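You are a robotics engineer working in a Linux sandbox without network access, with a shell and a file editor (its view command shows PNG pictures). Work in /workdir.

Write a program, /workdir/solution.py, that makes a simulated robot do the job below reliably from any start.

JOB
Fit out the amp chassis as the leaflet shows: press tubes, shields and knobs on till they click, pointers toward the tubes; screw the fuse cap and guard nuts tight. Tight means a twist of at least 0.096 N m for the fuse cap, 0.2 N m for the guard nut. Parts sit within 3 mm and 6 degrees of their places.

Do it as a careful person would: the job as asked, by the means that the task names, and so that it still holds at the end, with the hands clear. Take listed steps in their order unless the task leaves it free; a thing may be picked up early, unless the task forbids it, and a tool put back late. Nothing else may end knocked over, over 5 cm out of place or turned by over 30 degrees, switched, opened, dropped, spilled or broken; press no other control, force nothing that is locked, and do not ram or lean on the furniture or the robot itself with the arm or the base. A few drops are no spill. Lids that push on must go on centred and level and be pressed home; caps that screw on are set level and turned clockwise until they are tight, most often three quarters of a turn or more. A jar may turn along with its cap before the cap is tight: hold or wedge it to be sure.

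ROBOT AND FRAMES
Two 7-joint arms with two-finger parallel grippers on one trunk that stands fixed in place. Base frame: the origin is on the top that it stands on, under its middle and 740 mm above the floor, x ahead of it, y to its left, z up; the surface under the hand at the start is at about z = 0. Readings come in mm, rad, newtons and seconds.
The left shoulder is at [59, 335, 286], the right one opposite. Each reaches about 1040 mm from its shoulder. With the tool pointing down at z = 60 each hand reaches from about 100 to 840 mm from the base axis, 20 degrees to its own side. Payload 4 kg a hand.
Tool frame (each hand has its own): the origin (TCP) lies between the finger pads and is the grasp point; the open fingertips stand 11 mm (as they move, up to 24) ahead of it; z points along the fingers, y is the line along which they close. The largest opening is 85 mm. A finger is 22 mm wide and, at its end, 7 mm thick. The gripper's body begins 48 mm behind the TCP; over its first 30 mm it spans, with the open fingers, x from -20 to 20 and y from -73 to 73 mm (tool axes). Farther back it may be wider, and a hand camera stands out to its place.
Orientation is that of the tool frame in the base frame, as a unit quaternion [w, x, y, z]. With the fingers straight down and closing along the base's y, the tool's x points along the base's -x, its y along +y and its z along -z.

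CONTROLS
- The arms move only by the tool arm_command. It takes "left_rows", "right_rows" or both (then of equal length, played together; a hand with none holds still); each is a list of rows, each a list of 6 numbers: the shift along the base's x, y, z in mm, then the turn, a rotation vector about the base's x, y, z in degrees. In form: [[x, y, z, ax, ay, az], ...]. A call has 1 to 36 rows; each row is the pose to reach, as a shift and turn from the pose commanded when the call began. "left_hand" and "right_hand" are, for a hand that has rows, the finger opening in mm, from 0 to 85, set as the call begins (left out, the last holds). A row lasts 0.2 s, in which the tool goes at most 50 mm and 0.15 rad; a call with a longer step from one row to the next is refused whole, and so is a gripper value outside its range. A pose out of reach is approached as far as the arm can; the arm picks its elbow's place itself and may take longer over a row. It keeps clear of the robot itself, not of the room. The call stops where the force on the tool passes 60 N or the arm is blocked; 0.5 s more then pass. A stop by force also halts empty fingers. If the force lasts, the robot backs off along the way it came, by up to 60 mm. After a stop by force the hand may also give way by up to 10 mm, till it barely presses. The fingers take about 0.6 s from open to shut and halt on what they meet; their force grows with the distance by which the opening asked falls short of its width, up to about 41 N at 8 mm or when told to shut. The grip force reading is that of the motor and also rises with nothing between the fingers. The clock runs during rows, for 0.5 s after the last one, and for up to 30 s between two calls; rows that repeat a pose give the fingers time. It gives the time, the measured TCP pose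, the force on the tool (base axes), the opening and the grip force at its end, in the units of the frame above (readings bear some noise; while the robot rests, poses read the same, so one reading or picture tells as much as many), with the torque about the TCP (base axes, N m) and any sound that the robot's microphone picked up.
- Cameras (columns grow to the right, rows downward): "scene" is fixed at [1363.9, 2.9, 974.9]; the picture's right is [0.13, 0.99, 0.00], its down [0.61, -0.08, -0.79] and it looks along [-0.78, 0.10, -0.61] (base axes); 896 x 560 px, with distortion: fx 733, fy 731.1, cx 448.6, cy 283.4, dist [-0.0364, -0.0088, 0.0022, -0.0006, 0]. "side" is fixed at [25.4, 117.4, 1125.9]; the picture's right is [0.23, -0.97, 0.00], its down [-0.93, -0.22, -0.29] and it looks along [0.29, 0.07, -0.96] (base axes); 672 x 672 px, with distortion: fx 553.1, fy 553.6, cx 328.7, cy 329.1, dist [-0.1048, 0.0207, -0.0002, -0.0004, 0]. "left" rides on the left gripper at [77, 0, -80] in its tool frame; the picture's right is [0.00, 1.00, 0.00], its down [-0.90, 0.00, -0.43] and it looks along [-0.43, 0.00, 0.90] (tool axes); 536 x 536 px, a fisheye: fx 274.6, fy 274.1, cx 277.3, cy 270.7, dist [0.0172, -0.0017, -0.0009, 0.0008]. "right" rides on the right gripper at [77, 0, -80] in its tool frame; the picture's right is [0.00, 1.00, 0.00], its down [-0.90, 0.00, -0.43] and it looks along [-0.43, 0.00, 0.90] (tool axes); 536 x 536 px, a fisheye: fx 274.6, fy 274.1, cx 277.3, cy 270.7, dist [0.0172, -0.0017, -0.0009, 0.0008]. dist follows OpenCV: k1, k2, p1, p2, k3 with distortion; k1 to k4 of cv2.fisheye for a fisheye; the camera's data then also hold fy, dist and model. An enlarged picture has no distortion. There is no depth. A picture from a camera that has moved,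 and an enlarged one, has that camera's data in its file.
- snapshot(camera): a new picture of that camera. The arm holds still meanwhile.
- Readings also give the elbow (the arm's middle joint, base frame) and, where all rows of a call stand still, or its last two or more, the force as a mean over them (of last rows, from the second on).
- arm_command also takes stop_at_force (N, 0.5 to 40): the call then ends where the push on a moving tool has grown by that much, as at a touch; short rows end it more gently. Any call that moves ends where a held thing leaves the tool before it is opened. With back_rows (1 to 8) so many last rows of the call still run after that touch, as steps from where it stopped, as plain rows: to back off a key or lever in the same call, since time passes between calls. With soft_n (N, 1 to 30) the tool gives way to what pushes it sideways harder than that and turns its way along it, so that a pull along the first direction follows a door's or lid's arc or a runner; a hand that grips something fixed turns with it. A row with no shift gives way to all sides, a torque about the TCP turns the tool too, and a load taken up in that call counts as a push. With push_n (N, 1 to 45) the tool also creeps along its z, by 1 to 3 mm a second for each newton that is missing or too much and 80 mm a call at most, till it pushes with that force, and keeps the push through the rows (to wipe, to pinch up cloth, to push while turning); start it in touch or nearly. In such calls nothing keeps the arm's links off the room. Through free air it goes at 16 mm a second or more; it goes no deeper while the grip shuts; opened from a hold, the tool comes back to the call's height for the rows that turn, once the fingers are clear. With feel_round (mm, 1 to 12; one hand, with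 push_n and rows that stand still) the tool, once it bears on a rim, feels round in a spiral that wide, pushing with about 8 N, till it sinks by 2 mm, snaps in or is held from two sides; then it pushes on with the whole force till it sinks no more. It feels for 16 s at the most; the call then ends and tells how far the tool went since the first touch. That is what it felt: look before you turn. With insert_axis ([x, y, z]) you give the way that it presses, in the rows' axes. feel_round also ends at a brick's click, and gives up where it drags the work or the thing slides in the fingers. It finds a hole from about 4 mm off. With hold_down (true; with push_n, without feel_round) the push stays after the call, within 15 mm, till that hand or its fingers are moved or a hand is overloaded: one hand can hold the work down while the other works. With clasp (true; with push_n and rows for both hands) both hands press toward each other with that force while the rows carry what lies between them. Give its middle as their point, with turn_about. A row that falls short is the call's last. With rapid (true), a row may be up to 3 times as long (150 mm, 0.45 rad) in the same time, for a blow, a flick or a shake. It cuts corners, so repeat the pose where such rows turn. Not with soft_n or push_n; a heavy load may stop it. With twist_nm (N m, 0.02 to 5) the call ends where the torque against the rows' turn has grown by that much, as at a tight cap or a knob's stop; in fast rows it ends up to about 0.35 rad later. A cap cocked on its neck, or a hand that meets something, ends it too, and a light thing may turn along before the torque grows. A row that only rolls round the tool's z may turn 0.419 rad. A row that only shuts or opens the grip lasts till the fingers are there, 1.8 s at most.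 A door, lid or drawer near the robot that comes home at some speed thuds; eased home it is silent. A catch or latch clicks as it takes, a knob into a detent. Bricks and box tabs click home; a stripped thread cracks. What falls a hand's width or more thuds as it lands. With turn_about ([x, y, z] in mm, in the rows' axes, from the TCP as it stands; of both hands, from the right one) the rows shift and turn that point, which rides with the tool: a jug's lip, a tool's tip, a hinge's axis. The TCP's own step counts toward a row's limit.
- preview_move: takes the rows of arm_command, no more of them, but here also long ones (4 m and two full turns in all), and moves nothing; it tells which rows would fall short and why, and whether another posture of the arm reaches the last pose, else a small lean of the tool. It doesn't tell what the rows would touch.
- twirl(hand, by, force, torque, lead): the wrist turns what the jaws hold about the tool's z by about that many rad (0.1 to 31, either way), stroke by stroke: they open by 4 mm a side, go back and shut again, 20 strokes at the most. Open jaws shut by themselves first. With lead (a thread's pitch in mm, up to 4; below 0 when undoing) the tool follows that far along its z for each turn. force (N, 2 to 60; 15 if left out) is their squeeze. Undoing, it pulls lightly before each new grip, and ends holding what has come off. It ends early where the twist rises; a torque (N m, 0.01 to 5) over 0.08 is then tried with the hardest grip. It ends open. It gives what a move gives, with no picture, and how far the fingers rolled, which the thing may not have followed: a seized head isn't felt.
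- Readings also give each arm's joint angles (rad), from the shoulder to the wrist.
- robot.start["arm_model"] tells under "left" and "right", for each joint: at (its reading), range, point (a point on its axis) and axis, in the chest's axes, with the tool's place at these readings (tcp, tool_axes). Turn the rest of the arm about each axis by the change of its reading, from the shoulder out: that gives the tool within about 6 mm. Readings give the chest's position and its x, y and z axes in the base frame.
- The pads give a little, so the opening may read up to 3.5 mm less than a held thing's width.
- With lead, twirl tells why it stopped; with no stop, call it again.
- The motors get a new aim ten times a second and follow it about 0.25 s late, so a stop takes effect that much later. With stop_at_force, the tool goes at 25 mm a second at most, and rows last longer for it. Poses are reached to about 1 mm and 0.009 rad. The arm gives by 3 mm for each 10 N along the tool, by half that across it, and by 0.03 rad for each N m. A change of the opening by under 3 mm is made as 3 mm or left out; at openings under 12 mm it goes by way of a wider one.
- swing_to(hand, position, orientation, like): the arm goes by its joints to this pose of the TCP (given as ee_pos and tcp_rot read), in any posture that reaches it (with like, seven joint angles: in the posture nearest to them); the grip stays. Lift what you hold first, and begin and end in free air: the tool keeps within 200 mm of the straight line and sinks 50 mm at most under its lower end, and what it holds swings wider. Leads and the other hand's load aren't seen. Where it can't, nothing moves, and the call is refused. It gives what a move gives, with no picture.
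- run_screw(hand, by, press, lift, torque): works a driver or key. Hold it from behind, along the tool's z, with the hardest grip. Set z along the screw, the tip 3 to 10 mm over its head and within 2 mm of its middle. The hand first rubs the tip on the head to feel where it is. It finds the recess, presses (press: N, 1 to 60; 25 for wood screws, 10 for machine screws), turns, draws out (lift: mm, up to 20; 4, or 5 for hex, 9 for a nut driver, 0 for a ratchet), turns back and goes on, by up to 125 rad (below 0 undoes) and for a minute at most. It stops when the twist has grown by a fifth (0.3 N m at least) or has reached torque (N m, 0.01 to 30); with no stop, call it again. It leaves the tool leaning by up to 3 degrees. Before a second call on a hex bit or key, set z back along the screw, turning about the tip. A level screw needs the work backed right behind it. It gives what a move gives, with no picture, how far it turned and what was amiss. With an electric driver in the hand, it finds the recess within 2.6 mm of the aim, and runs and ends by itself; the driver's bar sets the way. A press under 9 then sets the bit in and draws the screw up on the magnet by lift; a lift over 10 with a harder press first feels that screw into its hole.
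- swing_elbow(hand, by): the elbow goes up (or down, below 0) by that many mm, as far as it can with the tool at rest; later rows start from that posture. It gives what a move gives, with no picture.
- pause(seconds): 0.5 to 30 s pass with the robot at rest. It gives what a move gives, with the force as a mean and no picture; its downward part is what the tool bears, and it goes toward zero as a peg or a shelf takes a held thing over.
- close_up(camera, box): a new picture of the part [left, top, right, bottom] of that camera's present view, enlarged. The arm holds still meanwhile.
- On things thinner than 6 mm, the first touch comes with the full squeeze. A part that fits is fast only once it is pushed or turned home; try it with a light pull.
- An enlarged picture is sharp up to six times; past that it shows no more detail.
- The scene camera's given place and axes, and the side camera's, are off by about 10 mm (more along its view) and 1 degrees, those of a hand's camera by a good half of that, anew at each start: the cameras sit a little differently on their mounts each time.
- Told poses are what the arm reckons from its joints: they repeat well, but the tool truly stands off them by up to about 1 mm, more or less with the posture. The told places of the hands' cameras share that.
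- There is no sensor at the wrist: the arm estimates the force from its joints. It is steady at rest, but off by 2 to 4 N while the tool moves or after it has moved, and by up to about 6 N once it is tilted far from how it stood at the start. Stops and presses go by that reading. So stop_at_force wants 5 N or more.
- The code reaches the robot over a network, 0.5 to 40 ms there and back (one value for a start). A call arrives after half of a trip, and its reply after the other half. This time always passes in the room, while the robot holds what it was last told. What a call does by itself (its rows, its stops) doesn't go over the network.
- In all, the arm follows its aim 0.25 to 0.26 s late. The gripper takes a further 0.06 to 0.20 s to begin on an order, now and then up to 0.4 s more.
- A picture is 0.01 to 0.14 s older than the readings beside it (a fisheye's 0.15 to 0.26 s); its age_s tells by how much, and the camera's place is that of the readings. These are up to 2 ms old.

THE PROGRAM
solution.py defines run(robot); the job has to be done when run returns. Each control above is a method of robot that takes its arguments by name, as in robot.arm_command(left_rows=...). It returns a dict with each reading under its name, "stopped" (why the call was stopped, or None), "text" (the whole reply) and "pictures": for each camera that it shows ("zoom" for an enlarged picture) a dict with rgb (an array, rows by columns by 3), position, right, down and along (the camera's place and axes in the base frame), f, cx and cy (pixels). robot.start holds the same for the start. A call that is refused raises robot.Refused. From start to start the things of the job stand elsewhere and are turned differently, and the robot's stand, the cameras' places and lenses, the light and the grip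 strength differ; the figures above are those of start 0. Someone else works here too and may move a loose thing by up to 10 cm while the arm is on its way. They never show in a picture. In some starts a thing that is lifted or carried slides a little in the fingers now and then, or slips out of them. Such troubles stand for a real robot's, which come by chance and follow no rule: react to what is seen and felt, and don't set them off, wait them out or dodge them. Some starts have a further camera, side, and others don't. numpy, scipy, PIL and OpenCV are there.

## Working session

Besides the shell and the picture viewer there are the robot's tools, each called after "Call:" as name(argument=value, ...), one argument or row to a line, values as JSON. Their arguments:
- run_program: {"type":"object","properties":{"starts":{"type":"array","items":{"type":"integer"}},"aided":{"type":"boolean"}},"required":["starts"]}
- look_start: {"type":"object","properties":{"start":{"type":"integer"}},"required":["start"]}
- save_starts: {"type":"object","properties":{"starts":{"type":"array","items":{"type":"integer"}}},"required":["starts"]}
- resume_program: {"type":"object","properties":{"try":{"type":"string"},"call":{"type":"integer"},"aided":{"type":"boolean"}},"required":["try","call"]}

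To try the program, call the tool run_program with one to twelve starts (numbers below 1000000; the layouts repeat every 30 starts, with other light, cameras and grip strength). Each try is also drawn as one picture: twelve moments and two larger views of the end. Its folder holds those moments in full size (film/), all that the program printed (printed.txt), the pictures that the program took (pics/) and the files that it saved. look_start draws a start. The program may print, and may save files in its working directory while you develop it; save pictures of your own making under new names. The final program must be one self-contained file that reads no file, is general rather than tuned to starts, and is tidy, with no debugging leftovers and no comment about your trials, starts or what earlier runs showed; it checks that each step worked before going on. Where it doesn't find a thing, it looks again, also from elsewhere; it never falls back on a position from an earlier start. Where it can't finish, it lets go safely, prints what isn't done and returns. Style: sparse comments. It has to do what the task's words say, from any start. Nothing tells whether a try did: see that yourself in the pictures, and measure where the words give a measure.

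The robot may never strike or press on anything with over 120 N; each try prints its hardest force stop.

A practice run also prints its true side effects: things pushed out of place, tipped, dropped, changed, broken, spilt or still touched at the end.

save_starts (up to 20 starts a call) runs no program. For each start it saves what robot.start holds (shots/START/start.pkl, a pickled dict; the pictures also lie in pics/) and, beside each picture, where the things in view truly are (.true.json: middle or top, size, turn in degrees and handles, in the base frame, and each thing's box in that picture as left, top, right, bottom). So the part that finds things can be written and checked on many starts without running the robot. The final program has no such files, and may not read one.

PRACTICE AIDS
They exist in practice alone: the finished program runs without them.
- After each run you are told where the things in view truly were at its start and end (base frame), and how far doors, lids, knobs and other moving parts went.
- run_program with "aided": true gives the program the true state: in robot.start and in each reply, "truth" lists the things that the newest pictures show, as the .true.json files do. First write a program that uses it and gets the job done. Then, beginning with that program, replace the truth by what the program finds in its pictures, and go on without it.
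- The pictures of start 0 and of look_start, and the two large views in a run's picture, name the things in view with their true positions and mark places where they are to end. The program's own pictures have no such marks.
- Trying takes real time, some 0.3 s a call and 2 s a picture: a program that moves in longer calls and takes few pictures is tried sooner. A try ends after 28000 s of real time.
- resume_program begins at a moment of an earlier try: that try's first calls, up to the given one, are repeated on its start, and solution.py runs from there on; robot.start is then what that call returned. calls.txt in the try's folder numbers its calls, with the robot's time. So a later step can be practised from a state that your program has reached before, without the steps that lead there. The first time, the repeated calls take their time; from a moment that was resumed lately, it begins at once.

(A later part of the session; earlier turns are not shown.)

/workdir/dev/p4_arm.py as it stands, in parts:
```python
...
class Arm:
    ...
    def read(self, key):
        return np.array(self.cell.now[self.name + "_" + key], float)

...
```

```bash
cd /workdir/dev; cat p6_plan.py; cat build.py
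```

```text
# ---------------------------------------------------------------- plans

# In the leaflet's order: places on the chassis, then heights of the part's foot: when it is home, where it rests before
# it is pressed or screwed, where it may catch on a ledge, and from where it is lowered; last, the tool's greatest slant.
Seat = collections.namedtuple("Seat", "places home rest ledge over slant")
SEATS = {"power tube": Seat(OCTALS[1::-1], 55.5, 56.5, 66, 84, 62), "rectifier": Seat(OCTALS[2:], 55.5, 56.5, 66, 84, 62),
         "guard": Seat(OCTALS[1:2], 54.5, 54.5, 68, 175, 0), "guard nut": Seat(STUDS, 56.5, 62.5, 74, 90, 45),
         "preamp tube": Seat(COLLARS, 55.5, 56.5, 66, 88, 62), "shield": Seat(COLLARS, 55, 56, 70, 130, 62),
         "fuse": Seat([HOLDER], 63, 63, 72, 90, 62), "fuse cap": Seat([HOLDER], 68.5, 71.5, 77.5, 100, 52),
         "knob": Seat(SHAFTS, 58.5, 59.5, 69, 86, 30)}
THREADED, CLICKING, TIGHT = ("guard nut", "fuse cap"), ("power tube", "rectifier", "preamp tube", "shield", "knob"), 0.21

# Where the pads may close: lowest and highest point along the axis, width, cost, and turns about the axis.
BANDS = {"power tube": [(39, 80, 29.5, 0, [0]), (14, 36, 32.6, 1, [0])],
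         "rectifier": [(52, 78, 37.6, 0, [0]), (14, 37, 32.6, 1, [0])],
         "preamp tube": [(9, 47, 21, 0, [0])], "shield": [(16, 60, 31.5, 0, [0]), (1, 18, 32, 2, [0])],
         "guard nut": [(7, 13, 25, 0, [0]), (2, 9, 25, 2, [0])],
         "fuse cap": [(4, 23, 24.4, 0, [0])], "fuse": [(18, 32, 6, 0, [0])], "guard": [(99, 115, 46, 0, [90])],
         "knob": [(14, 21, 11.2, 0, [0, 180]), (2, 12, 23, 1, [0, 25, -25, 180, 155, 205]), (6, 21, 32, 3, [90, 270])]}

PLAY, SHAKY = 8, 10

# A hold is a part's pose in the tool frame.
Hold = collections.namedtuple("Hold", "pose width slant cost")
Grasp = collections.namedtuple("Grasp", "cost hold tool opening reached")
Plan = collections.namedtuple("Plan", "cost arm part grasp onward")


class Goal:
    """The poses of a part that will do, and how far it is lowered to them."""

    def __init__(self, poses, rise=30, slant=180, screwed=False):
        self.poses, self.rise, self.slant, self.screwed, self.ways = poses, rise, slant, screwed, {}

    def rolled(self, T, degrees):
        """The pose turned clockwise about the upright through the goal."""
        middle = self.poses[0, :3, 3]
        return frame(middle, turn(UP, -degrees)) @ frame(-middle) @ T


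def backed(T, by):
    return T @ frame((0, 0, -by))


def lifted(T, by):
    return frame((0, 0, by)) @ T


def tilt(T):
    return angle(T[..., :3, 2], -UP)


def symmetries(kind):
    turns = spins({"knob": 360, "guard": 180, "guard nut": 6}.get(kind, 15))
    return np.vstack([turns, turns @ frame((0, 0, 32), DOWN)]) if kind == "fuse" else turns


def hand_gap(poses, width, things):
    """The least gap between the gripper and the things, for each tool pose."""
    balls = hand_balls(round(min(width, 85)))
    return clearance(balls[:, :3] @ poses[..., :3, :3].swapaxes(-1, -2) + poses[..., None, :3, 3], balls[:, 3], things, 8)


@functools.cache
def holds(kind):
    """Ways to hold a part: by its sides, with the tool at a slant to its axis, or by its ends."""
    out, part = [], Thing(kind, np.eye(4))
    slants = (15, 30, 38, 45, 52, 60, 75, 90, 110, 135, 150, 165)[:0 if kind == "guard" else 8 if kind in SMALL else None]
    for low, high, width, extra, turns in BANDS[kind]:
        heights, end = np.linspace(low, high, 30), tip(width)
        levels = np.linspace(low + 4, high - 4, int((high - low) / 14) + 2 - (high - low < 11))
        for slant, depth, level, yaw in itertools.product((0, *slants, *-vec(*slants)), (3.5, 7, 13), levels, turns):
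            R = turn((0, 1, 0), slant) @ DOWN @ turn(UP, yaw)
            T = frame(vec(0, 0, end - depth) - R @ (3 * (kind == "knob" and yaw % 180 == 90), 0, level), R)
            x, _, z = apply(T, heights[:, None] * UP).T
            touch = heights[(np.abs(x) < 10) & (z < end - 1.5) & (z > end - 36)]
            if len(touch) and np.ptp(touch) > min(11, 0.55 * (high - low)):
                short = 1 - min(1, np.ptp(touch) / min(24, high - low))
                uneven = abs(touch.mean() - part.high[2] * 0.6) / 40 + min(abs(slant), 30) / (15 if kind in SMALL else 60)
                out.append(Hold(T, width, abs(slant), extra + 2 * short + uneven))
    for side, level in itertools.product((-1, 1), (29, 26, 22)) if kind == "fuse" else ():
        R = turn((0, 1, 0), 60 * side) @ DOWN
        out.append(Hold(frame(vec(-11 * side, 0, tip(6)) - R @ (1.9 * side, 0, level), R), 6, 60, 9 - level / 8))
    if part.high[2] < 70:
        yaws = range(0, 360, 45) if kind == "knob" else (0, 7.5)
        for depth, aside, side, yaw in itertools.product((4, 8, 14), (0, -4, 4, -8, 8), (90, -90), yaws):
            R = turn((1, 0, 0), side) @ turn(UP, yaw)
            T = frame(vec(aside, 0, tip(part.high[2]) - depth) - R @ part.middle, R)
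            out.append(Hold(T, part.high[2], 180, 2.5 + abs(aside) / 6 + 3 / depth + SHAKY * (kind == "preamp tube")))
    return [hold for hold in out if hand_gap(inv(hold.pose)[None], hold.width + 1, [part])[0] > -1.2]


def low_holds(part):
    """Ways to hold a small part that has tumbled: the pads close level and reach down to the ground."""
    P, out = apply(part.pose, np.vstack([points for _, points in PIECES[part.kind]])), []
    along = np.degrees(np.arctan2(part.axis[1], part.axis[0]))
    for yaw in range(0, 360, 30 if part.axis[2] < -0.95 else 90 if abs(part.axis[2]) < 0.2 else 180):
        level = flat_frame(*part.middle[:2], along + yaw, P[:, 2].min())
        L = apply(inv(level), P)
        low, high = L[:, 1].min(), L[:, 1].max()
        touches = [np.linspace(side, side[::-1], 9).reshape(-1, 3) for side in (L[L[:, 1] < low + 0.7], L[L[:, 1] > high - 0.7])]
        for lean, aside, up in itertools.product(range(-56, 57, 8), range(-12, 13, 3), (1.3, 3.5)):
            tips = frame((aside, (low + high) / 2, up + 11 * abs(np.sin(np.radians(lean)))), turn((0, 1, 0), lean) @ DOWN)
            inside = [apply(inv(tips), touch) for touch in touches]
            cover = min(np.clip(np.minimum(11 - np.abs(x.T[0]), -x.T[2]) / min(4, part.high[1]), 0, 1).mean() for x in inside)
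            if cover > 0.2:
                T = inv(level @ backed(tips, tip(high - low))) @ part.pose
                out.append(Hold(T, high - low, 180 if abs(T[1, 2]) > 0.7 else angle(T[:3, 2], -UP), 7 - 6 * cover))
    return out


def grasps(part, things, shaky=False):
    """Tool poses that hold the part and keep clear of the things, the best first."""
    pose = part.pose if part.kind in ("knob", "guard") else axis_frame(part.pose[:3, 3], part.axis)
    tumbled = part.kind in SMALL and part.axis[2] < 0.5
    usual = [h for h in holds(part.kind) if (shaky or h.cost < SHAKY) and not (tumbled and part.kind == "knob" and h.width == 32)]
    options = clear_grasps(pose @ symmetries(part.kind), usual, things)
    # A part that has tumbled turns into line as the pads close on it.
    for skew, ways in itertools.product((0, 0.2, -0.2), [low_holds(part)] if tumbled else []):
        options += clear_grasps(nudged(part.pose, vec(0, 0, 0, 0, 0, skew), part.middle)[None], ways, things, 10 * abs(skew))
    return sorted(options, key=lambda grasp: grasp.cost)


def clear_grasps(poses, ways, things, penalty=0):
    out = []
    for width, group in itertools.groupby(ways, lambda hold: hold.width):
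        group = list(group)
        T = poses @ np.array([inv(hold.pose) for hold in group])[:, None]
        which, _ = keep = np.nonzero((tilt(T) < 57) & (np.abs(T[..., 2, 1]) < 0.55) & (backed(T, -tip(width))[..., 2, 3] > 1))
        T = T[keep]
        shut = hand_gap(T, width, things)
        which, T, shut = which[shut > 1], T[shut > 1], shut[shut > 1]
        for margin, extra in ((14, penalty), (6, penalty + 0.8)):
            gap = np.minimum(shut, hand_gap(T, width + margin, things))
            cost = extra + 0.5 * np.maximum(0, 4 - gap) + 2 * np.abs(T[:, 2, 1]) + tilt(T) / 80
            out += [Grasp(c + group[k].cost, group[k], t, width + margin, {}) for c, k, t, g in zip(cost, which, T, gap) if g > 1]
            which, T, shut = which[gap < 3], T[gap < 3], shut[gap < 3]
    return out


def picking(arm, grasp, things, onward=None):
    """The posture from which the arm makes the grasp, best near the one that it goes on to, and its cost."""
    T = grasp.tool
    q, cost = arm.posture([backed(T, 60), T, lifted(T, 70)], things, onward)
    for move, width in ((backed, grasp.opening), (lifted, grasp.hold.width)):
        if q is None or hand_gap(np.array([move(T, by) for by in (6, 15, 30, 45, 60)]), width, things).min() < 0.8:
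            return None, np.inf
    return q, cost


def placing(arm, hold, goal, things, least=1.5):
    """The cost, tool pose and first posture with which the arm best lowers a held part to the goal and lets go."""
    T = goal.poses @ inv(hold.pose)
    cost = tilt(T) / 80 + (angle(goal.poses[:, :3, 2], goal.poses[0, :3, 2]) / 18) ** 2
    room = np.where((tilt(T) < 68) & arm.kin.spans(T), 8.0, -9)
    moves = [(lifted, goal.rise * k / 4, 0) for k in range(5)] + [(backed, by, PLAY) for by in (0, 12, 25, 60)]
    for move, by, wider in moves + [(goal.rolled, by, PLAY) for by in (20, -20)] * goal.screwed:
        if (ok := room > least).any():
            room[ok] = np.minimum(room[ok], hand_gap(move(T[ok], by), hold.width + wider, things))
    cost, options = cost + 0.3 * (8 - room), []
    for k in [k for k in np.argsort(cost) if room[k] > least][:24]:
        after = [goal.rolled(T[k], by) for by in (25, 0, -25)] if goal.screwed else [backed(T[k], 60)]
        q, effort = arm.posture([lifted(T[k], goal.rise), T[k], *after], things)
        options.append((cost[k] + effort, T[k], q))
    return min(options, key=lambda option: option[0], default=(np.inf, None, None))


def best_plan(arms, part, options, goal, things, enough=12):
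    """The arm and the grasp that best take the part to the goal, or None."""
    plans, tries = [], collections.Counter()
    for grasp, arm in itertools.product(options, arms):
        hold, key = grasp.hold, (arm, grasp.hold.pose.tobytes())
        if hold.slant > goal.slant or tries[key] > 24 or goal.ways.get(key, [0])[0] == np.inf or not arm.kin.spans(grasp.tool):
            continue
        if grasp.reached.get(arm) is False or tilt(goal.poses @ inv(hold.pose)).min() > 68:
            continue
        tries[key] += 1
        around = things + arm.other.aside
        grasp.reached[arm] = grasp.reached.get(arm) or picking(arm, grasp, around)[0] is not None
        if grasp.reached[arm]:
            cost, _, onward = goal.ways[key] = goal.ways.get(key) or placing(arm, hold, goal, around)
            if cost < np.inf:
                cost += picking(arm, grasp, around, onward)[1]
                plans.append(Plan(grasp.cost + 0.6 * cost + 0.8 * arm.misses, arm, part, grasp, onward))
        if len(plans) == enough or tries.total() > (120 if plans else 800):
            break
    return min(plans, key=lambda plan: plan.cost, default=None)


def free_spots(near, radius, arms, things):
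    """Flat and open places on the table or the felt: some near a point, then some within easy reach of both arms."""
    x, y = next(t for t in things if t.kind == "chassis").pose[:2, 3]
    P = np.array(list(itertools.product(np.arange(130, x + 260, 20), np.arange(y - 480, y + 481, 20), (0, 8))))
    probe = np.vstack([ring(radius * s, 12) for s in (0.3, 0.65, 1)])
    for height, wanted in ((3, 1), (-1.5, -1)):
        gap = np.min([t.distance(P[:, None] + probe + height * UP, 5) for t in things], 0)
        P = P[(wanted * gap > 1).all(1)]
    room = np.min([t.distance(P + 110 * UP, 120) for t in things], 0)
    strain = np.array([np.maximum(0, np.abs(norm(P - arm.kin.shoulder * (1, 1, 0)) - 440) - 130) / 40 for arm in arms])
    spots = []
    for cost, count in ((norm(P - near) / 150 + strain.min(0), 3), (norm(P - near) / 400 + 2 * strain.max(0), 6)):
        for p in P[np.argsort(cost - room / 20)]:
            spots += [p] * (len(spots) < count and all(norm(p - other) > 90 for other in spots))
    return spots


def rests(part, arms, things):
    """Goals for putting a part down: standing if it can stand, else lying, best with its top toward a shoulder."""
    length, radius = part.high[2], part.high[1]
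    spots = free_spots(part.middle, max(length / 2, radius) + 22, arms, things)
    # A squat part rights itself when it is let go at a lean.
    axes = [*ring(1, 8), np.cross(part.pose[2, :3], UP)]
    leans = [frame((0, 0, up), turn(axis, lean)) for lean, up in ((20, 4.5), (35, 8), (35, 14), (45, 12), (45, 16)) for axis in axes]
    upright = np.vstack([spins(15) @ lean for lean in (np.eye(4), *leans * (part.kind in SMALL))])
    yield from (Goal(frame(p) @ upright, slant=110) for p in spots * (part.kind in STANDING))
    lean = {"knob": 125, "guard nut": 82}.get(part.kind, 90)
    lying = np.array([frame((0, 0, radius), turn((0, 1, 0), lean)) @ flat_frame(0, 0, roll, -length / 2) for roll in rolls(part.kind)])
    for aside, (x, y, z) in itertools.product((0, 50, -50, 100, -100, 180), spots * (part.kind != "guard")):
        yield loosely(flat_frame(x, y, np.degrees(np.arctan2(335 * np.sign(y) - y, 59 - x)) + aside, z) @ lying, part)


def as_it_is(part, arms, things):
    """Goals for putting a part down the way up that it is."""
    lowest = apply(part.pose, part.skin())[:, 2].min()
    spots = free_spots(part.middle, max(part.high[2] / 2, part.high[1]) + 22, arms, things)
    for p, turned in itertools.product(spots, spins(60)):
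        yield loosely(frame(p) @ turned @ spins(15)[[0, 1, -1]] @ shifted(part.pose, -vec(*part.middle[:2], lowest)), part)


def loosely(poses, part):
    return Goal(np.vstack([lifted(poses, by) for by in ((0, 5, 11) if part.kind in SMALL else (0, 3))]))


def pushes(part, way, length):
    """First tool poses and strokes with which shut fingers move the part: from behind, or rolling it by its top."""
    skin, across = apply(part.pose, part.skin()), np.cross(UP, way)
    rear = skin[skin @ way < (skin @ way).min() + (4 if abs(part.axis[2]) < 0.9 else 40)].mean(0)
    rear += way * ((skin - rear) @ way).min()
    leans, low, top = (0, 14, -14, 28, -28), max(rear[2] - 5, 3), skin[:, 2].max()
    for lean, pitch, yaw in itertools.product(leans, leans, (0, 90, 180, 270)):
        room, slant = 17 if yaw % 180 else 14, np.hypot(lean, pitch)
        T = backed(tool_frame(0 * UP, turn(way, lean) @ turn(across, pitch) @ -UP, turn(UP, yaw) @ way), tip(0))
        for aside, level in itertools.product((0, 5, -5, 10, -10), [low + up for up in (0, 5, 10) if not up or low + up < top - 7]):
            overhang = max(0, -T[:3, 2] @ way) * (top - level)
            point = vec(*rear[:2], level + slant / 5) - (room + overhang) * way + aside * across
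            yield abs(aside) / 4 + slant / 24 + (level - low) / 5, shifted(T, point), way * (length + room - 11), False
    if length < 20 and abs(part.axis[2]) < 0.2 and abs(part.axis @ way) < 0.3:
        for lean, facing in itertools.product(leans, (1, -1)):
            T = tool_frame(part.middle + UP * (part.high[1] + 2.5 + abs(lean) / 8) - 8 * way, turn(way, lean) @ -UP, facing * across)
            yield 1.5 + abs(lean) / 24, backed(T, tip(0)), 2 * length * way, True


def best_push(arms, part, things, yielding, before):
    """An arm, its first posture, and a push that takes the part to where it can be grasped; longer after pushes before."""
    skin, firm = apply(part.pose, part.skin()), [t for t in things if t not in yielding]
    if clearance(np.array([[part.middle, part.pose[:3, 3]]]), 0, firm)[0] < -2.5:
        return None
    wall = min((t for t in firm if t.kind != "table"), key=lambda t: t.distance(skin).min())
    lines = [part.axis, np.cross(part.axis, UP)] if part.axis[2] < 0.5 else []
    lines += [w for w in wall.pose[:3, :2].T if all(4 < angle(w, line) < 176 for line in lines)]
    for length, line, sense in itertools.product(np.roll((15, 30, 50, 75, 105, 140, 180), -before), lines, (1, -1)):
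        way, steps = sense * unit(line * (1, 1, 0)), np.linspace(0, 1, length // 8 + 2)
        swept = skin + length * steps[:, None, None] * way
        hit = [t for t in things if t.distance(swept).min() < min(t.distance(skin).min(), 0) - 2]
        if any(t in firm for t in hit):
            continue
        costs, starts, strokes, rolls = map(np.array, zip(*pushes(part, way, length)))
        room = np.full(len(starts), 4.0)
        for by, s, near in [(by, 0, [part, *things]) for by in (0, 10, 25, 45)] + [(0, s, firm) for s in steps]:
            T = backed(starts, by)
            T[:, :3, 3] += s * strokes
            room[room > 1] = np.minimum(room[room > 1], hand_gap(T[room > 1], 0, near))
        order = [k for k in np.argsort(costs - room) if room[k] > 1][:40]
        staying = [t for t in things if t not in hit]
        after = grasps(Thing(part.kind, shifted(part.pose, length * way)), staying)[:60] if order else []
        if sum(picking(arm, grasp, staying + arm.other.aside)[1] < np.inf for grasp in after for arm in arms) < 4:
            continue
        for k, arm in itertools.product(order, arms):
            end = shifted(starts[k], strokes[k])
            q = arm.posture([backed(starts[k], 60), starts[k], end, backed(end, 60)], things + arm.other.aside)[0]
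            if q is not None:
                return arm, q, starts[k], strokes[k], rolls[k]
    return None
# build.py net q [dev|final] [extra patch files]
import sys,pickle,lzma,base64,io,textwrap; sys.path.insert(0,'/workdir/dev')
from nn import *
def quant(w,q):
    step=np.float32(w.std()/q*(.25 if w.size<3000 else 1)); step=max(step,np.float32(abs(w).max()/127)); return np.clip(np.round(w/step),-127,127),step
net,q,mode=sys.argv[1],float(sys.argv[2]),sys.argv[3]; P=pickle.load(open(net,'rb')); b=io.BytesIO()
for i in range(0,len(P),2):
    k,step=quant(P[i],q); b.write(np.r_[step,P[i+1]].astype('<f4').tobytes()); b.write(np.round(base(i,k)).astype('i1').tobytes())
blob=base64.b85encode(lzma.compress(b.getvalue(),filters=[dict(id=lzma.FILTER_LZMA2,preset=9,lc=0,lp=0,pb=0)])).decode()
src='"""Fit out the amp chassis: tubes, guard and nuts, shields, fuse and cap, knobs."""\n\n'+''.join(open(f'/workdir/dev/{p}.py').read() for p in('p1_core','p2_cam','p3_world','p5_sight','p4_arm','p6_plan','p7_job'))
src+='\n\n# The network\'s weights, packed.\nWEIGHTS = """\n'+'\n'.join(blob[i:i+128] for i in range(0,len(blob),128))+'\n"""\n'
if mode!='final':
    for f in ['patch.py']+sys.argv[4:]: src+='\n'+open('/workdir/dev/'+f).read()
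open('/workdir/solution.py','w').write(src); print(len(blob),len(src))
```

```bash
cd /workdir/dev; cat p4_arm.py; cat patch.py; python3 build.py ../net3.pkl 20 dev; python3 -c "import ast;ast.parse(open('/workdir/solution.py').read())"
```

```text
# ---------------------------------------------------------------- arms

class Arm:
    """One arm with its gripper and camera: readings, moves, and ways that keep clear of the things."""

    def __init__(self, cell, name):
        self.cell, self.name = cell, name
        self.side = 1 if name == "left" else -1
        self.kin = Kinematics(cell.now["arm_model"][name], vec(*cell.now["chest position"]))
        self.lens = {k: cell.now["pictures"][name][k] for k in ("f", "cx", "cy")}
        self.mount, self.offsets, self.shift = MOUNT, [], np.zeros(3)
        self.held = self.in_hand = self.gripped = None
        self.ordered, self.misses = self.told, 0
        x, y, z = self.kin.shoulder
        self.column = Thing("column", frame((x, y, 0)), [post(0, 34, 50), post(34, z - 100, 58), post(z - 100, z + 45, 62)])
        Q = self.kin.postures(frame((130, 700 * self.side, 400), turn(UP, 90 * self.side) @ DOWN), (-20, 20))[0]
        self.parked = min(Q, key=lambda q: self.kin.forward(q)[0][3, 0] - 100 * q[1] + norm(q - self.q))

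    def read(self, key):
        return np.array(self.cell.now[self.name + "_" + key], float)

    @property
    def told(self):
        w, *xyz = self.read("tcp_rot")
        return frame(self.read("ee_pos"), Rotation.from_quat([*xyz, w]).as_matrix())

    @property
    def bias(self):
        return self.shift + (np.mean(self.offsets, 0) if self.offsets else 0)

    @property
    def pose(self):
        return shifted(self.told, self.bias)

    @property
    def aim(self):
        return shifted(self.ordered, self.bias)

    @property
    def q(self):
        return self.read("joint angles")

    @property
    def width(self):
        return float(self.read("width"))

    @property
    def load(self):
        return self.pose @ self.in_hand

    def balls(self):
        rows = hand_balls(round(min(self.width, 85)))
        if self.held:
            P = apply(self.in_hand, self.held.skin())
            rows = np.vstack([rows, np.column_stack([P, np.zeros(len(P))])])
        return rows[:, :3], rows[:, 3]

    def as_things(self, q):
        P, _, R = self.kin.forward(q)
        links = [Thing("link", axis_frame(a, b - a), [post(-25, norm(b - a) + 50, 52)])
                 for a, b in ((self.kin.shoulder, P[3]), (P[3], P[5]))]
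        hand = [box(-53, 98, -46, 46, -170, -76), box(-20, 20, -75, 75, -110, 25), post(-360, -100, 52)]
        shoulder = [post(-self.kin.shoulder[2], -100, 58), post(-100, 45, 78)]
        return [*links, Thing("hand", frame(P[7], R), hand), Thing("shoulder", frame(self.kin.shoulder), shoulder)]

    @property
    def other(self):
        return self.cell.arms[self.side > 0]

    def aside(self):
        return self.as_things(self.parked)

    def obstacles(self, skip=None):
        return self.cell.besides(skip) + self.other.as_things(self.other.q)

    def link_gap(self, Q, things):
        P = self.kin.forward(Q)[0]
        s = np.linspace(0, 1, 8)[:, None]
        wrist = P[..., 5:6, :] + (P[..., 7:, :] - P[..., 5:6, :]) * s[1:3]
        links = [P[..., 3:4, :] + (P[..., k:k + 1, :] - P[..., 3:4, :]) * part for k, part in ((1, s[:5]), (5, s))]
        things = [t for t in things if t is not self.column]
        return clearance(np.concatenate([*links, wrist], -2), vec(64, 60, 54, 50, 50, 64, 60, 54, 48, 45, 45, 50, 54, 48, 44), things, 40)

    def gap(self, Q, things):
        """The least gap between the arm with its load and the things, for each posture."""
        (P, _, R), (B, radii) = self.kin.forward(Q), self.balls()
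        return np.minimum(clearance(B @ R.swapaxes(-1, -2) + P[..., 7:, :], radii, things), self.link_gap(Q, things))

    def posture(self, poses, things, near=None):
        """The best posture at the first pose from which the tool can go on through the others, and its cost."""
        Q, swing = self.kin.postures(poses[0])
        if not len(Q) or not self.kin.spans(np.array(poses)).all():
            return None, np.inf
        slack, ok, follow = self.kin.slack(Q), np.ones(len(Q), bool), Q
        for T in poses[1:]:
            follow, reached = self.kin.track(follow, T)
            slack, ok = np.minimum(slack, self.kin.slack(follow)), ok & reached
        ok, room = ok & (slack > 0.1) & (Q[:, 1] > -0.5), np.zeros(len(Q))
        if ok.any():
            room[ok] = np.minimum(self.link_gap(Q[ok], things), self.link_gap(follow[ok], things))
        if room.max() < 12:
            return None, np.inf
        away = np.abs(Q - (self.q if near is None else near))
        cost = 0.6 * swing + (0.25 if near is None else 0.5) * away.max(1) + 0.08 * away.sum(1) + 3 * np.maximum(0, 0.4 - slack)
        cost += np.where(room < 12, np.inf, np.maximum(0, 32 - room) / 8)
        best = cost.argmin()
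        return self.kin.track(Q[best], poses[0])[0], cost[best]

    def route(self, goal):
        """Postures, joined by straight lines in the joints, that lead to the goal, or None; trees grow from both ends."""
        things, ends, rng = self.obstacles(), np.array([self.q, goal]), self.cell.rng
        tight = self.gap(ends, things)

        def advance(a, b):
            Q = np.linspace(a, b, int(np.abs(b - a).sum() / 0.05) + 2)
            need = np.minimum((tight - 2 + 25 * np.abs(Q[:, None] - ends).sum(2)).min(1), 20)
            for k in range(1, len(Q), 24):
                blocked = self.gap(Q[k:k + 24], things) < need[k:k + 24]
                if blocked.any():
                    return Q[max(k + blocked.argmax() - 4, 0)]
            return b

        def moved(q, shift):
            P, _, R = self.kin.forward(q)
            for s in (0.33, 0.67, 1):
                q = self.kin.track(q, frame(P[7] + shift * s, R))[0]
            return q

        trees = [[[q]] for q in ends]
        for k in range(600):
            own, other = trees[k % 2], trees[1 - k % 2]
            if k < 9:
                aim = moved(own[0][0], UP * (0, 60, 130, 220, 300)[(k + 1) // 2])
            elif k % 3 == 0:
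                aim = moved(own[rng.integers(len(own))][-1], rng.normal((0, 0, 80), 80))
            else:
                aim = ends[0] + rng.random(7) * (ends[1] - ends[0]) + rng.normal(size=7) * min(k / 100, 1.5)
            aim = np.clip(aim, np.maximum(self.kin.low + 0.1, (-9, -0.6, -9, 0.5, -9, -9, -9)), self.kin.high - 0.1)
            way = min(own, key=lambda way: norm(way[-1] - aim))
            own.append(way := [*way, advance(way[-1], aim)])
            back = min(other, key=lambda back: norm(back[-1] - way[-1]))
            other.append(back := [*back, advance(back[-1], way[-1])])
            if back[-1] is way[-1]:
                way, short = (way + back[-2::-1])[::-1 if k % 2 else 1], [0]
                while (i := short[-1]) < len(way) - 1:
                    short.append(next(j for j in range(len(way) - 1, i, -1) if j == i + 1 or advance(way[i], way[j]) is way[j]))
                return [way[i] for i in short[1:]]
        return None

    def reach(self, goal):
        """Go to a posture by a free way, found anew whenever the arm strays from it; whether the arm got there."""
        P, _, R = self.kin.forward(goal)
        for _ in range(4):
            if not (way := self.route(goal)):
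                break
            all(self.swing(q) for q in way)
            now, _, turned = self.kin.forward(self.q)
            if (norm(now - P)[[3, 7]] < (90, 12)).all() and norm(rotvec(R.T @ turned)) < 0.1:
                return True
        return False

    def travel(self, goal):
        if goal is None or not self.reach(goal):
            raise Trouble(f"the {self.name} arm does not get there")

    def swing(self, goal):
        """Go straight by the joints, in as few calls as the robot takes; whether they end at the goal."""
        start, reply = self.q, None
        if np.abs(goal - start).max() < 0.01:
            return True
        P, _, R = self.kin.forward(np.linspace(start, goal, 13))
        path, end = P[:, 7], frame(P[-1, 7] - self.bias, R[-1])
        if norm(path - np.linspace(path[0], path[-1], 13)).max() < 160 and path[:, 2].min() > path[::12, 2].min() - 35:
            *xyz, w = Rotation.from_matrix(R[-1]).as_quat()
            with contextlib.suppress(Trouble):
                reply = self.cell.call("swing_to", hand=self.name, position=end[:3, 3].tolist(), orientation=[w, *xyz], like=goal.tolist())
        if reply:
            self.moved(reply, end)
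        elif np.abs(goal - start).max() > 0.15:
            return self.swing((start + goal) / 2) and self.swing(goal)
        else:
            self.line(shifted(end, self.bias))
        return np.abs(goal - self.q).max() < 0.3 and norm(self.pose[:3, 3] - path[-1]) < 12

    def moved(self, reply, end):
        """Note the pose that the arm is now told to hold, and see that its load is still there."""
        off = norm(end[:3, 3] - self.told[:3, 3]) - 3 - norm(self.read("force"))
        self.ordered = self.told if reply["stopped"] or off > 0 else end
        if self.held and (self.width < self.gripped - 3 or "left the tool" in reply["text"]):
            self.cell.lost, self.held = Thing(self.held.kind, self.load), None
            raise Trouble(f"the {self.cell.lost.kind} slipped out of the fingers")

    def through(self, poses, width=None, **options):
        """Move the tool through poses, one to a row; with a width, the fingers go there first. Whether it was stopped."""
        now = self.aim
        rows = [np.r_[T[:3, 3] - now[:3, 3], np.degrees(rotvec(T[:3, :3] @ now[:3, :3].T))].tolist() for T in poses]
        if width is not None:
            rows, options[self.name + "_hand"] = [[0] * 6] * 3 * bool(rows) + (rows or [[0] * 6]), float(np.clip(width, 0, 85))
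        reply = self.cell.call("arm_command", **{self.name + "_rows": rows}, **options)
        self.moved(reply, self.told if "push_n" in options else shifted([now, *poses][-1], -self.bias))
        return bool(reply["stopped"])

    def line(self, T, step=40, **options):
        now = self.aim
        n = min(int(max(norm(T[:3, 3] - now[:3, 3]) / step, norm(rotvec(T[:3, :3] @ now[:3, :3].T)) / 0.14)) + 1, 33)
        return self.through([blend(now, T, (k + 1) / n) for k in range(n)], **options)

    def grip(self, width):
        if abs(width - self.width) > 2:
            self.through([], width)

    def sink(self, tool):
        """Go down toward a pose till the tool or its load touches something; how far above the pose it stays."""
        for _ in range(2):
            if self.pose[2, 3] - tool[2, 3] < 1 or not self.line(tool, step=2, stop_at_force=6):
                break
        return self.pose[2, 3] - tool[2, 3]

    def press(self, most):
        """Push straight down, harder and harder, till a click is heard; then ease off."""
        top, start = self.pose[2, 3], self.read("force")[2]
        for _ in range(int(most / 2.5)):
            if self.cell.clicked or self.read("force")[2] - start > most or self.pose[2, 3] < top - 7:
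                break
            self.line(lifted(self.aim, -2.2), step=1.2)
        self.line(lifted(self.aim, self.pose[2, 3] - self.aim[2, 3]), step=5)

    def picture(self, target, half=135):
        """An enlarged picture round a point, half a box wide in the camera's pixels."""
        X = apply(inv(self.pose @ self.mount), target)
        middle = vec(self.lens["cx"], self.lens["cy"]) + self.lens["f"] * np.arctan2(norm(X[:2]), X[2]) * unit(X[:2])
        u, v = np.clip(middle, half + 50, 486 - half).astype(int).tolist()
        shot = self.cell.call("close_up", camera=self.name, box=[u - half, v - half, u + half, v + half])["pictures"]["zoom"]
        axes = Rotation.from_matrix(np.column_stack([shot["right"], shot["down"], shot["along"]])).as_matrix()
        tool = frame(shot["position"], axes) @ inv(MOUNT)
        self.offsets = self.offsets[-30:] + [tool[:3, 3] - self.told[:3, 3]]
        return View(shot["rgb"], shot["f"], vec(shot["cx"], shot["cy"]), shifted(tool, self.shift), self.mount, X[2], self.width)

    def look(self, targets, distance, earlier=(), half=135):
        """Pictures of the points, each from a side unlike the ones before."""
        self.cell.make_way(self)
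        views, things, (B, radii) = [], self.obstacles(), self.balls()
        choices = np.array(list(itertools.product(range(0, 360, 24), (-14, 2, 18), (0, 50, 120))), float)
        R = spin(2, np.radians(choices[:, 0])) @ spin(1, np.radians(choices[:, 1])) @ DOWN
        sight = R @ MOUNT[:3, :3] @ vec(0, np.sin(AIM), np.cos(AIM))
        for target in np.array(targets, float):
            eyes = target - sight * (distance + choices[:, 2:])
            places = eyes - R @ MOUNT[:3, 3]
            others = [t for t in things if t.distance(target[None]) > 4]
            hidden = clearance(target - sight[:, None] * np.arange(20, 200, 12)[:, None], 0, others) < 5
            cost = choices[:, 2] / 70 + 4 * hidden + angle(R[:, :, 0], self.pose[:3, 0]) / 200
            for view in [*earlier, *views]:
                cost += 3 * np.exp(-(angle(eyes - target, view.eye - target) / 24) ** 2)
                cost += 0.4 * np.exp(-(angle(R[:, :, 0], view.tool[:3, 0]) / 40) ** 2)
            options = []
            for k in np.argsort(cost):
                if clearance((B @ R[k].T + places[k])[None], radii, things)[0] > 22:
                    q, effort = self.posture([frame(places[k], R[k])], things)
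                    options += [(cost[k] + effort, q)] * (q is not None)
                if len(options) == 8:
                    break
            if any(self.reach(q) for _, q in sorted(options, key=lambda option: option[0])[:3]):
                views.append(self.picture(target, half))
        return views
import os,pickle,time,builtins,traceback,sys
np.set_printoptions(precision=1,suppress=True,linewidth=200)
_NAME={'power tube':'power tube','rectifier tube':'rectifier','preamp tube':'preamp tube','tube shield':'shield','guard nut':'guard nut','fuse cap':'fuse cap','fuse':'fuse','pointer knob':'knob','tube guard':'guard'}
class D: cell=None; shots=[]; n=0; truth=[]; f=None; extra=True; cpu=0; last=None
def log(*a):
    if D.f is None: D.f=open('log.txt','w'); os.makedirs('im',exist_ok=True)
    builtins.print(f"{D.n} {D.cell.now['t']:.0f}" if D.cell else '',*a,file=D.f,flush=True)
def print(*a):
    log('!!',*a)
    if str(a[0]).startswith(('Not','All')): builtins.print(*a,D.cell.now['t'])
def versus(kind,T):
    c=apply(T,(3*(kind=='knob'),0,Thing(kind,T).high[2]/2)); L=[t for t in D.truth if _NAME.get(t['name'])==kind]; own=f'{c} t{angle(T[:3,2],UP):.1f}'
    if not L: return own
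    t=min(L,key=lambda t:norm(c-t['centre'])); d=c-t['centre']
    if kind=='knob' and norm(d)>20: return own
    return own+f" err{d} dt{angle(T[:3,2],UP)-t['tilt']:.1f}"+(f" dyaw{(yaw_of(T)-t['yaw'])%180-90:.1f}" if kind in('knob','guard') else '')
_call=Cell.call
def call(s,name,**k):
    D.cell=s; cpu=time.process_time()-D.cpu
    try: r=_call(s,name,**k)
    except Trouble as e: log('REFUSED',name,e,np.array(k.get('like',0))); raise
    D.n+=1; D.truth=r.get('truth',D.truth); D.last=r; h=k.get('hand') or ('left' if 'left_rows' in k else 'right' if 'right_rows' in k else None)
    if h:
        arm=s.arms[HANDS.index(h)]; who=[f.name for f in traceback.extract_stack()[-14:-1] if f.name not in('call','through','line','swing','reach','travel','w','<genexpr>')][-2:]
        note=[l[:150] for l in r['text'].split('\n') if l.startswith(('heard','stopped','fingers','felt','feel','note','since'))]
        if who[-1:]==['roll'] or who[:1]==['screw']: note.append(str([(t['centre'][2],t['yaw']) for t in D.truth if t['name'] in('guard nut','fuse cap') and norm(np.array(t['centre'])-arm.pose[:3,3])<40]))
        log('  ',name[:5],h[0],*who,arm.pose[:3,3],'d',arm.pose[:3,3]-(np.array(k['position'])+arm.bias if 'position' in k else arm.aim[:3,3]+k[h+'_rows'][-1][:3]),'F',arm.read('force'),f"Mz{arm.read('ft_torque')[2]:.2f} w{arm.width}",*note,'| '+versus(arm.held.kind,arm.load) if arm.held else '',f'cpu{cpu:.0f}' if cpu>3 else '')
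        if k.get('feel_round') or name=='twirl': log('TEXT',[l for l in r['text'].split('\n') if not l.startswith(('left_','right_','t:','chest'))])
    D.cpu=time.process_time()
    return r
Cell.call=call
def keep(z,**k):
    c=D.cell; cv2.imwrite(f'im/{len(D.shots)}.jpg',z['rgb'][...,::-1],[cv2.IMWRITE_JPEG_QUALITY,96,cv2.IMWRITE_JPEG_SAMPLING_FACTOR,cv2.IMWRITE_JPEG_SAMPLING_FACTOR_444])
    D.shots.append(dict(k,f=z['f'],c=vec(z['cx'],z['cy'])-.5,call=D.n,t=c.now['t'],truth=D.truth,loose=[(p.kind,p.pose,getattr(p,'sureness',0)) for p in c.loose],done=list(c.done),held=[(a.held.kind,a.load,a.name) for a in c.arms if a.held],arms=[(a.pose,a.width,a.q) for a in c.arms]))
    if len(D.shots)%10==0: dump()
def dump():
    c=D.cell; pickle.dump(dict(shots=D.shots,fixed={k:t.pose for k,t in c.fixed.items()},mount={a.name:a.mount for a in c.arms},shift={a.name:a.shift for a in c.arms}),open('shots.pkl','wb'))
_picture=Arm.picture
def picture(s,target,half=135):
    v=_picture(s,target,half); tag=[f.name for f in traceback.extract_stack()[-6:-1] if f.name not in('look','w','picture')][-1]
    keep(D.last['pictures']['zoom'],hand=s.name,tool=shifted(v.tool,-s.shift),w=s.width,tag=tag,target=np.array(target)); log('   pic',len(D.shots)-1,tag)
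    return v
Arm.picture=picture
def scene(target,tag,half=70):
    S=D.cell.robot.start['pictures']['scene']; R=np.column_stack([S['right'],S['down'],S['along']]); X=(target+20*UP-S['position'])@R; u,v=(X[:2]/X[2]*S['f']+(S['cx'],S['cy'])).astype(int).tolist()
    z=D.cell.call('close_up',camera='scene',box=[u-half,v-half,u+half,v+half])['pictures']['zoom']
    keep(z,hand='scene',tool=frame(z['position'],Rotation.from_matrix(np.column_stack([z['right'],z['down'],z['along']])).as_matrix()),w=85,tag=tag,target=np.array(target))
def wrapped(owner,name,before=None,after=None):
    f=owner[name] if isinstance(owner,dict) else getattr(owner,name)
    def w(*a,**k):
        if before: before(*a,**k)
        r=f(*a,**k)
        if after: after(r,*a,**k)
        return r
    owner.__setitem__(name,w) if isinstance(owner,dict) else setattr(owner,name,w)
G=globals()
wrapped(G,'install',lambda c,k,p:log('== install',k,p))
wrapped(G,'relocate',lambda c,p,*g:log('== relocate',p.kind),lambda r,*a:log('== relocated',r))
wrapped(G,'best_push',None,lambda r,a,p,*t:log('== push',p.kind,r and (r[0].name,r[2][:3,3],r[3],r[4])))
wrapped(G,'pick',lambda c,p:log(f'== pick {p.arm.name} slant{p.grasp.hold.slant:.0f} w{p.grasp.hold.width:.0f} open{p.grasp.opening:.0f} tilt{tilt(p.grasp.tool):.0f} cost{p.cost:.1f} hold',p.grasp.hold.pose[:3,3]))
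wrapped(G,'screw',lambda c,p,*h:log('== screw',p.kind))
wrapped(G,'press_on_top',lambda c,p,h:log('== top',p.kind))
wrapped(Cell,'closer',None,lambda r,c,p:log('== closer',p.kind,p.middle,'->',r and f'{versus(r.kind,r.pose)} s{r.sureness:.2f}'))
wrapped(Cell,'survey',None,lambda r,c:log('== survey',c.chassis.pose[:2,3],yaw_of(c.chassis.pose),[a.shift for a in c.arms],*[f'\n     {p.kind} {versus(p.kind,p.pose)} s{p.sureness:.2f}' for p in c.loose]))
wrapped(G,'bring',None,lambda r,a,g:D.extra and a.picture(a.load[:3,3],150))
_let_go=let_go
def let_go(arm,opening=None):
    part=arm.held
    if part: log(f'== release lean{angle(arm.load[:3,2],UP):.0f} tilt{tilt(arm.pose):.0f}')
    _let_go(arm,opening)
    if part and D.extra: arm.picture(part.middle,150)
wrapped(Cell,'check_seat',lambda c,h:log('== check',c.chassis.pose[:2,3]),lambda r,c,h:log('== checked',c.chassis.pose[:2,3]))
_carry=carry_out
def carry_out(c,step): return c.now['t']<4200 and _carry(c,step)
PATIENCE=1000
_run=run
def run(robot):
    try: _run(robot)
    except Exception: log(traceback.format_exc()); builtins.print(traceback.format_exc()[-600:])
    finally:
        if D.cell: dump()
        for t in D.truth: log('END',t['name'],t['centre'],t['tilt'],t['yaw'])
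88070 180686
```

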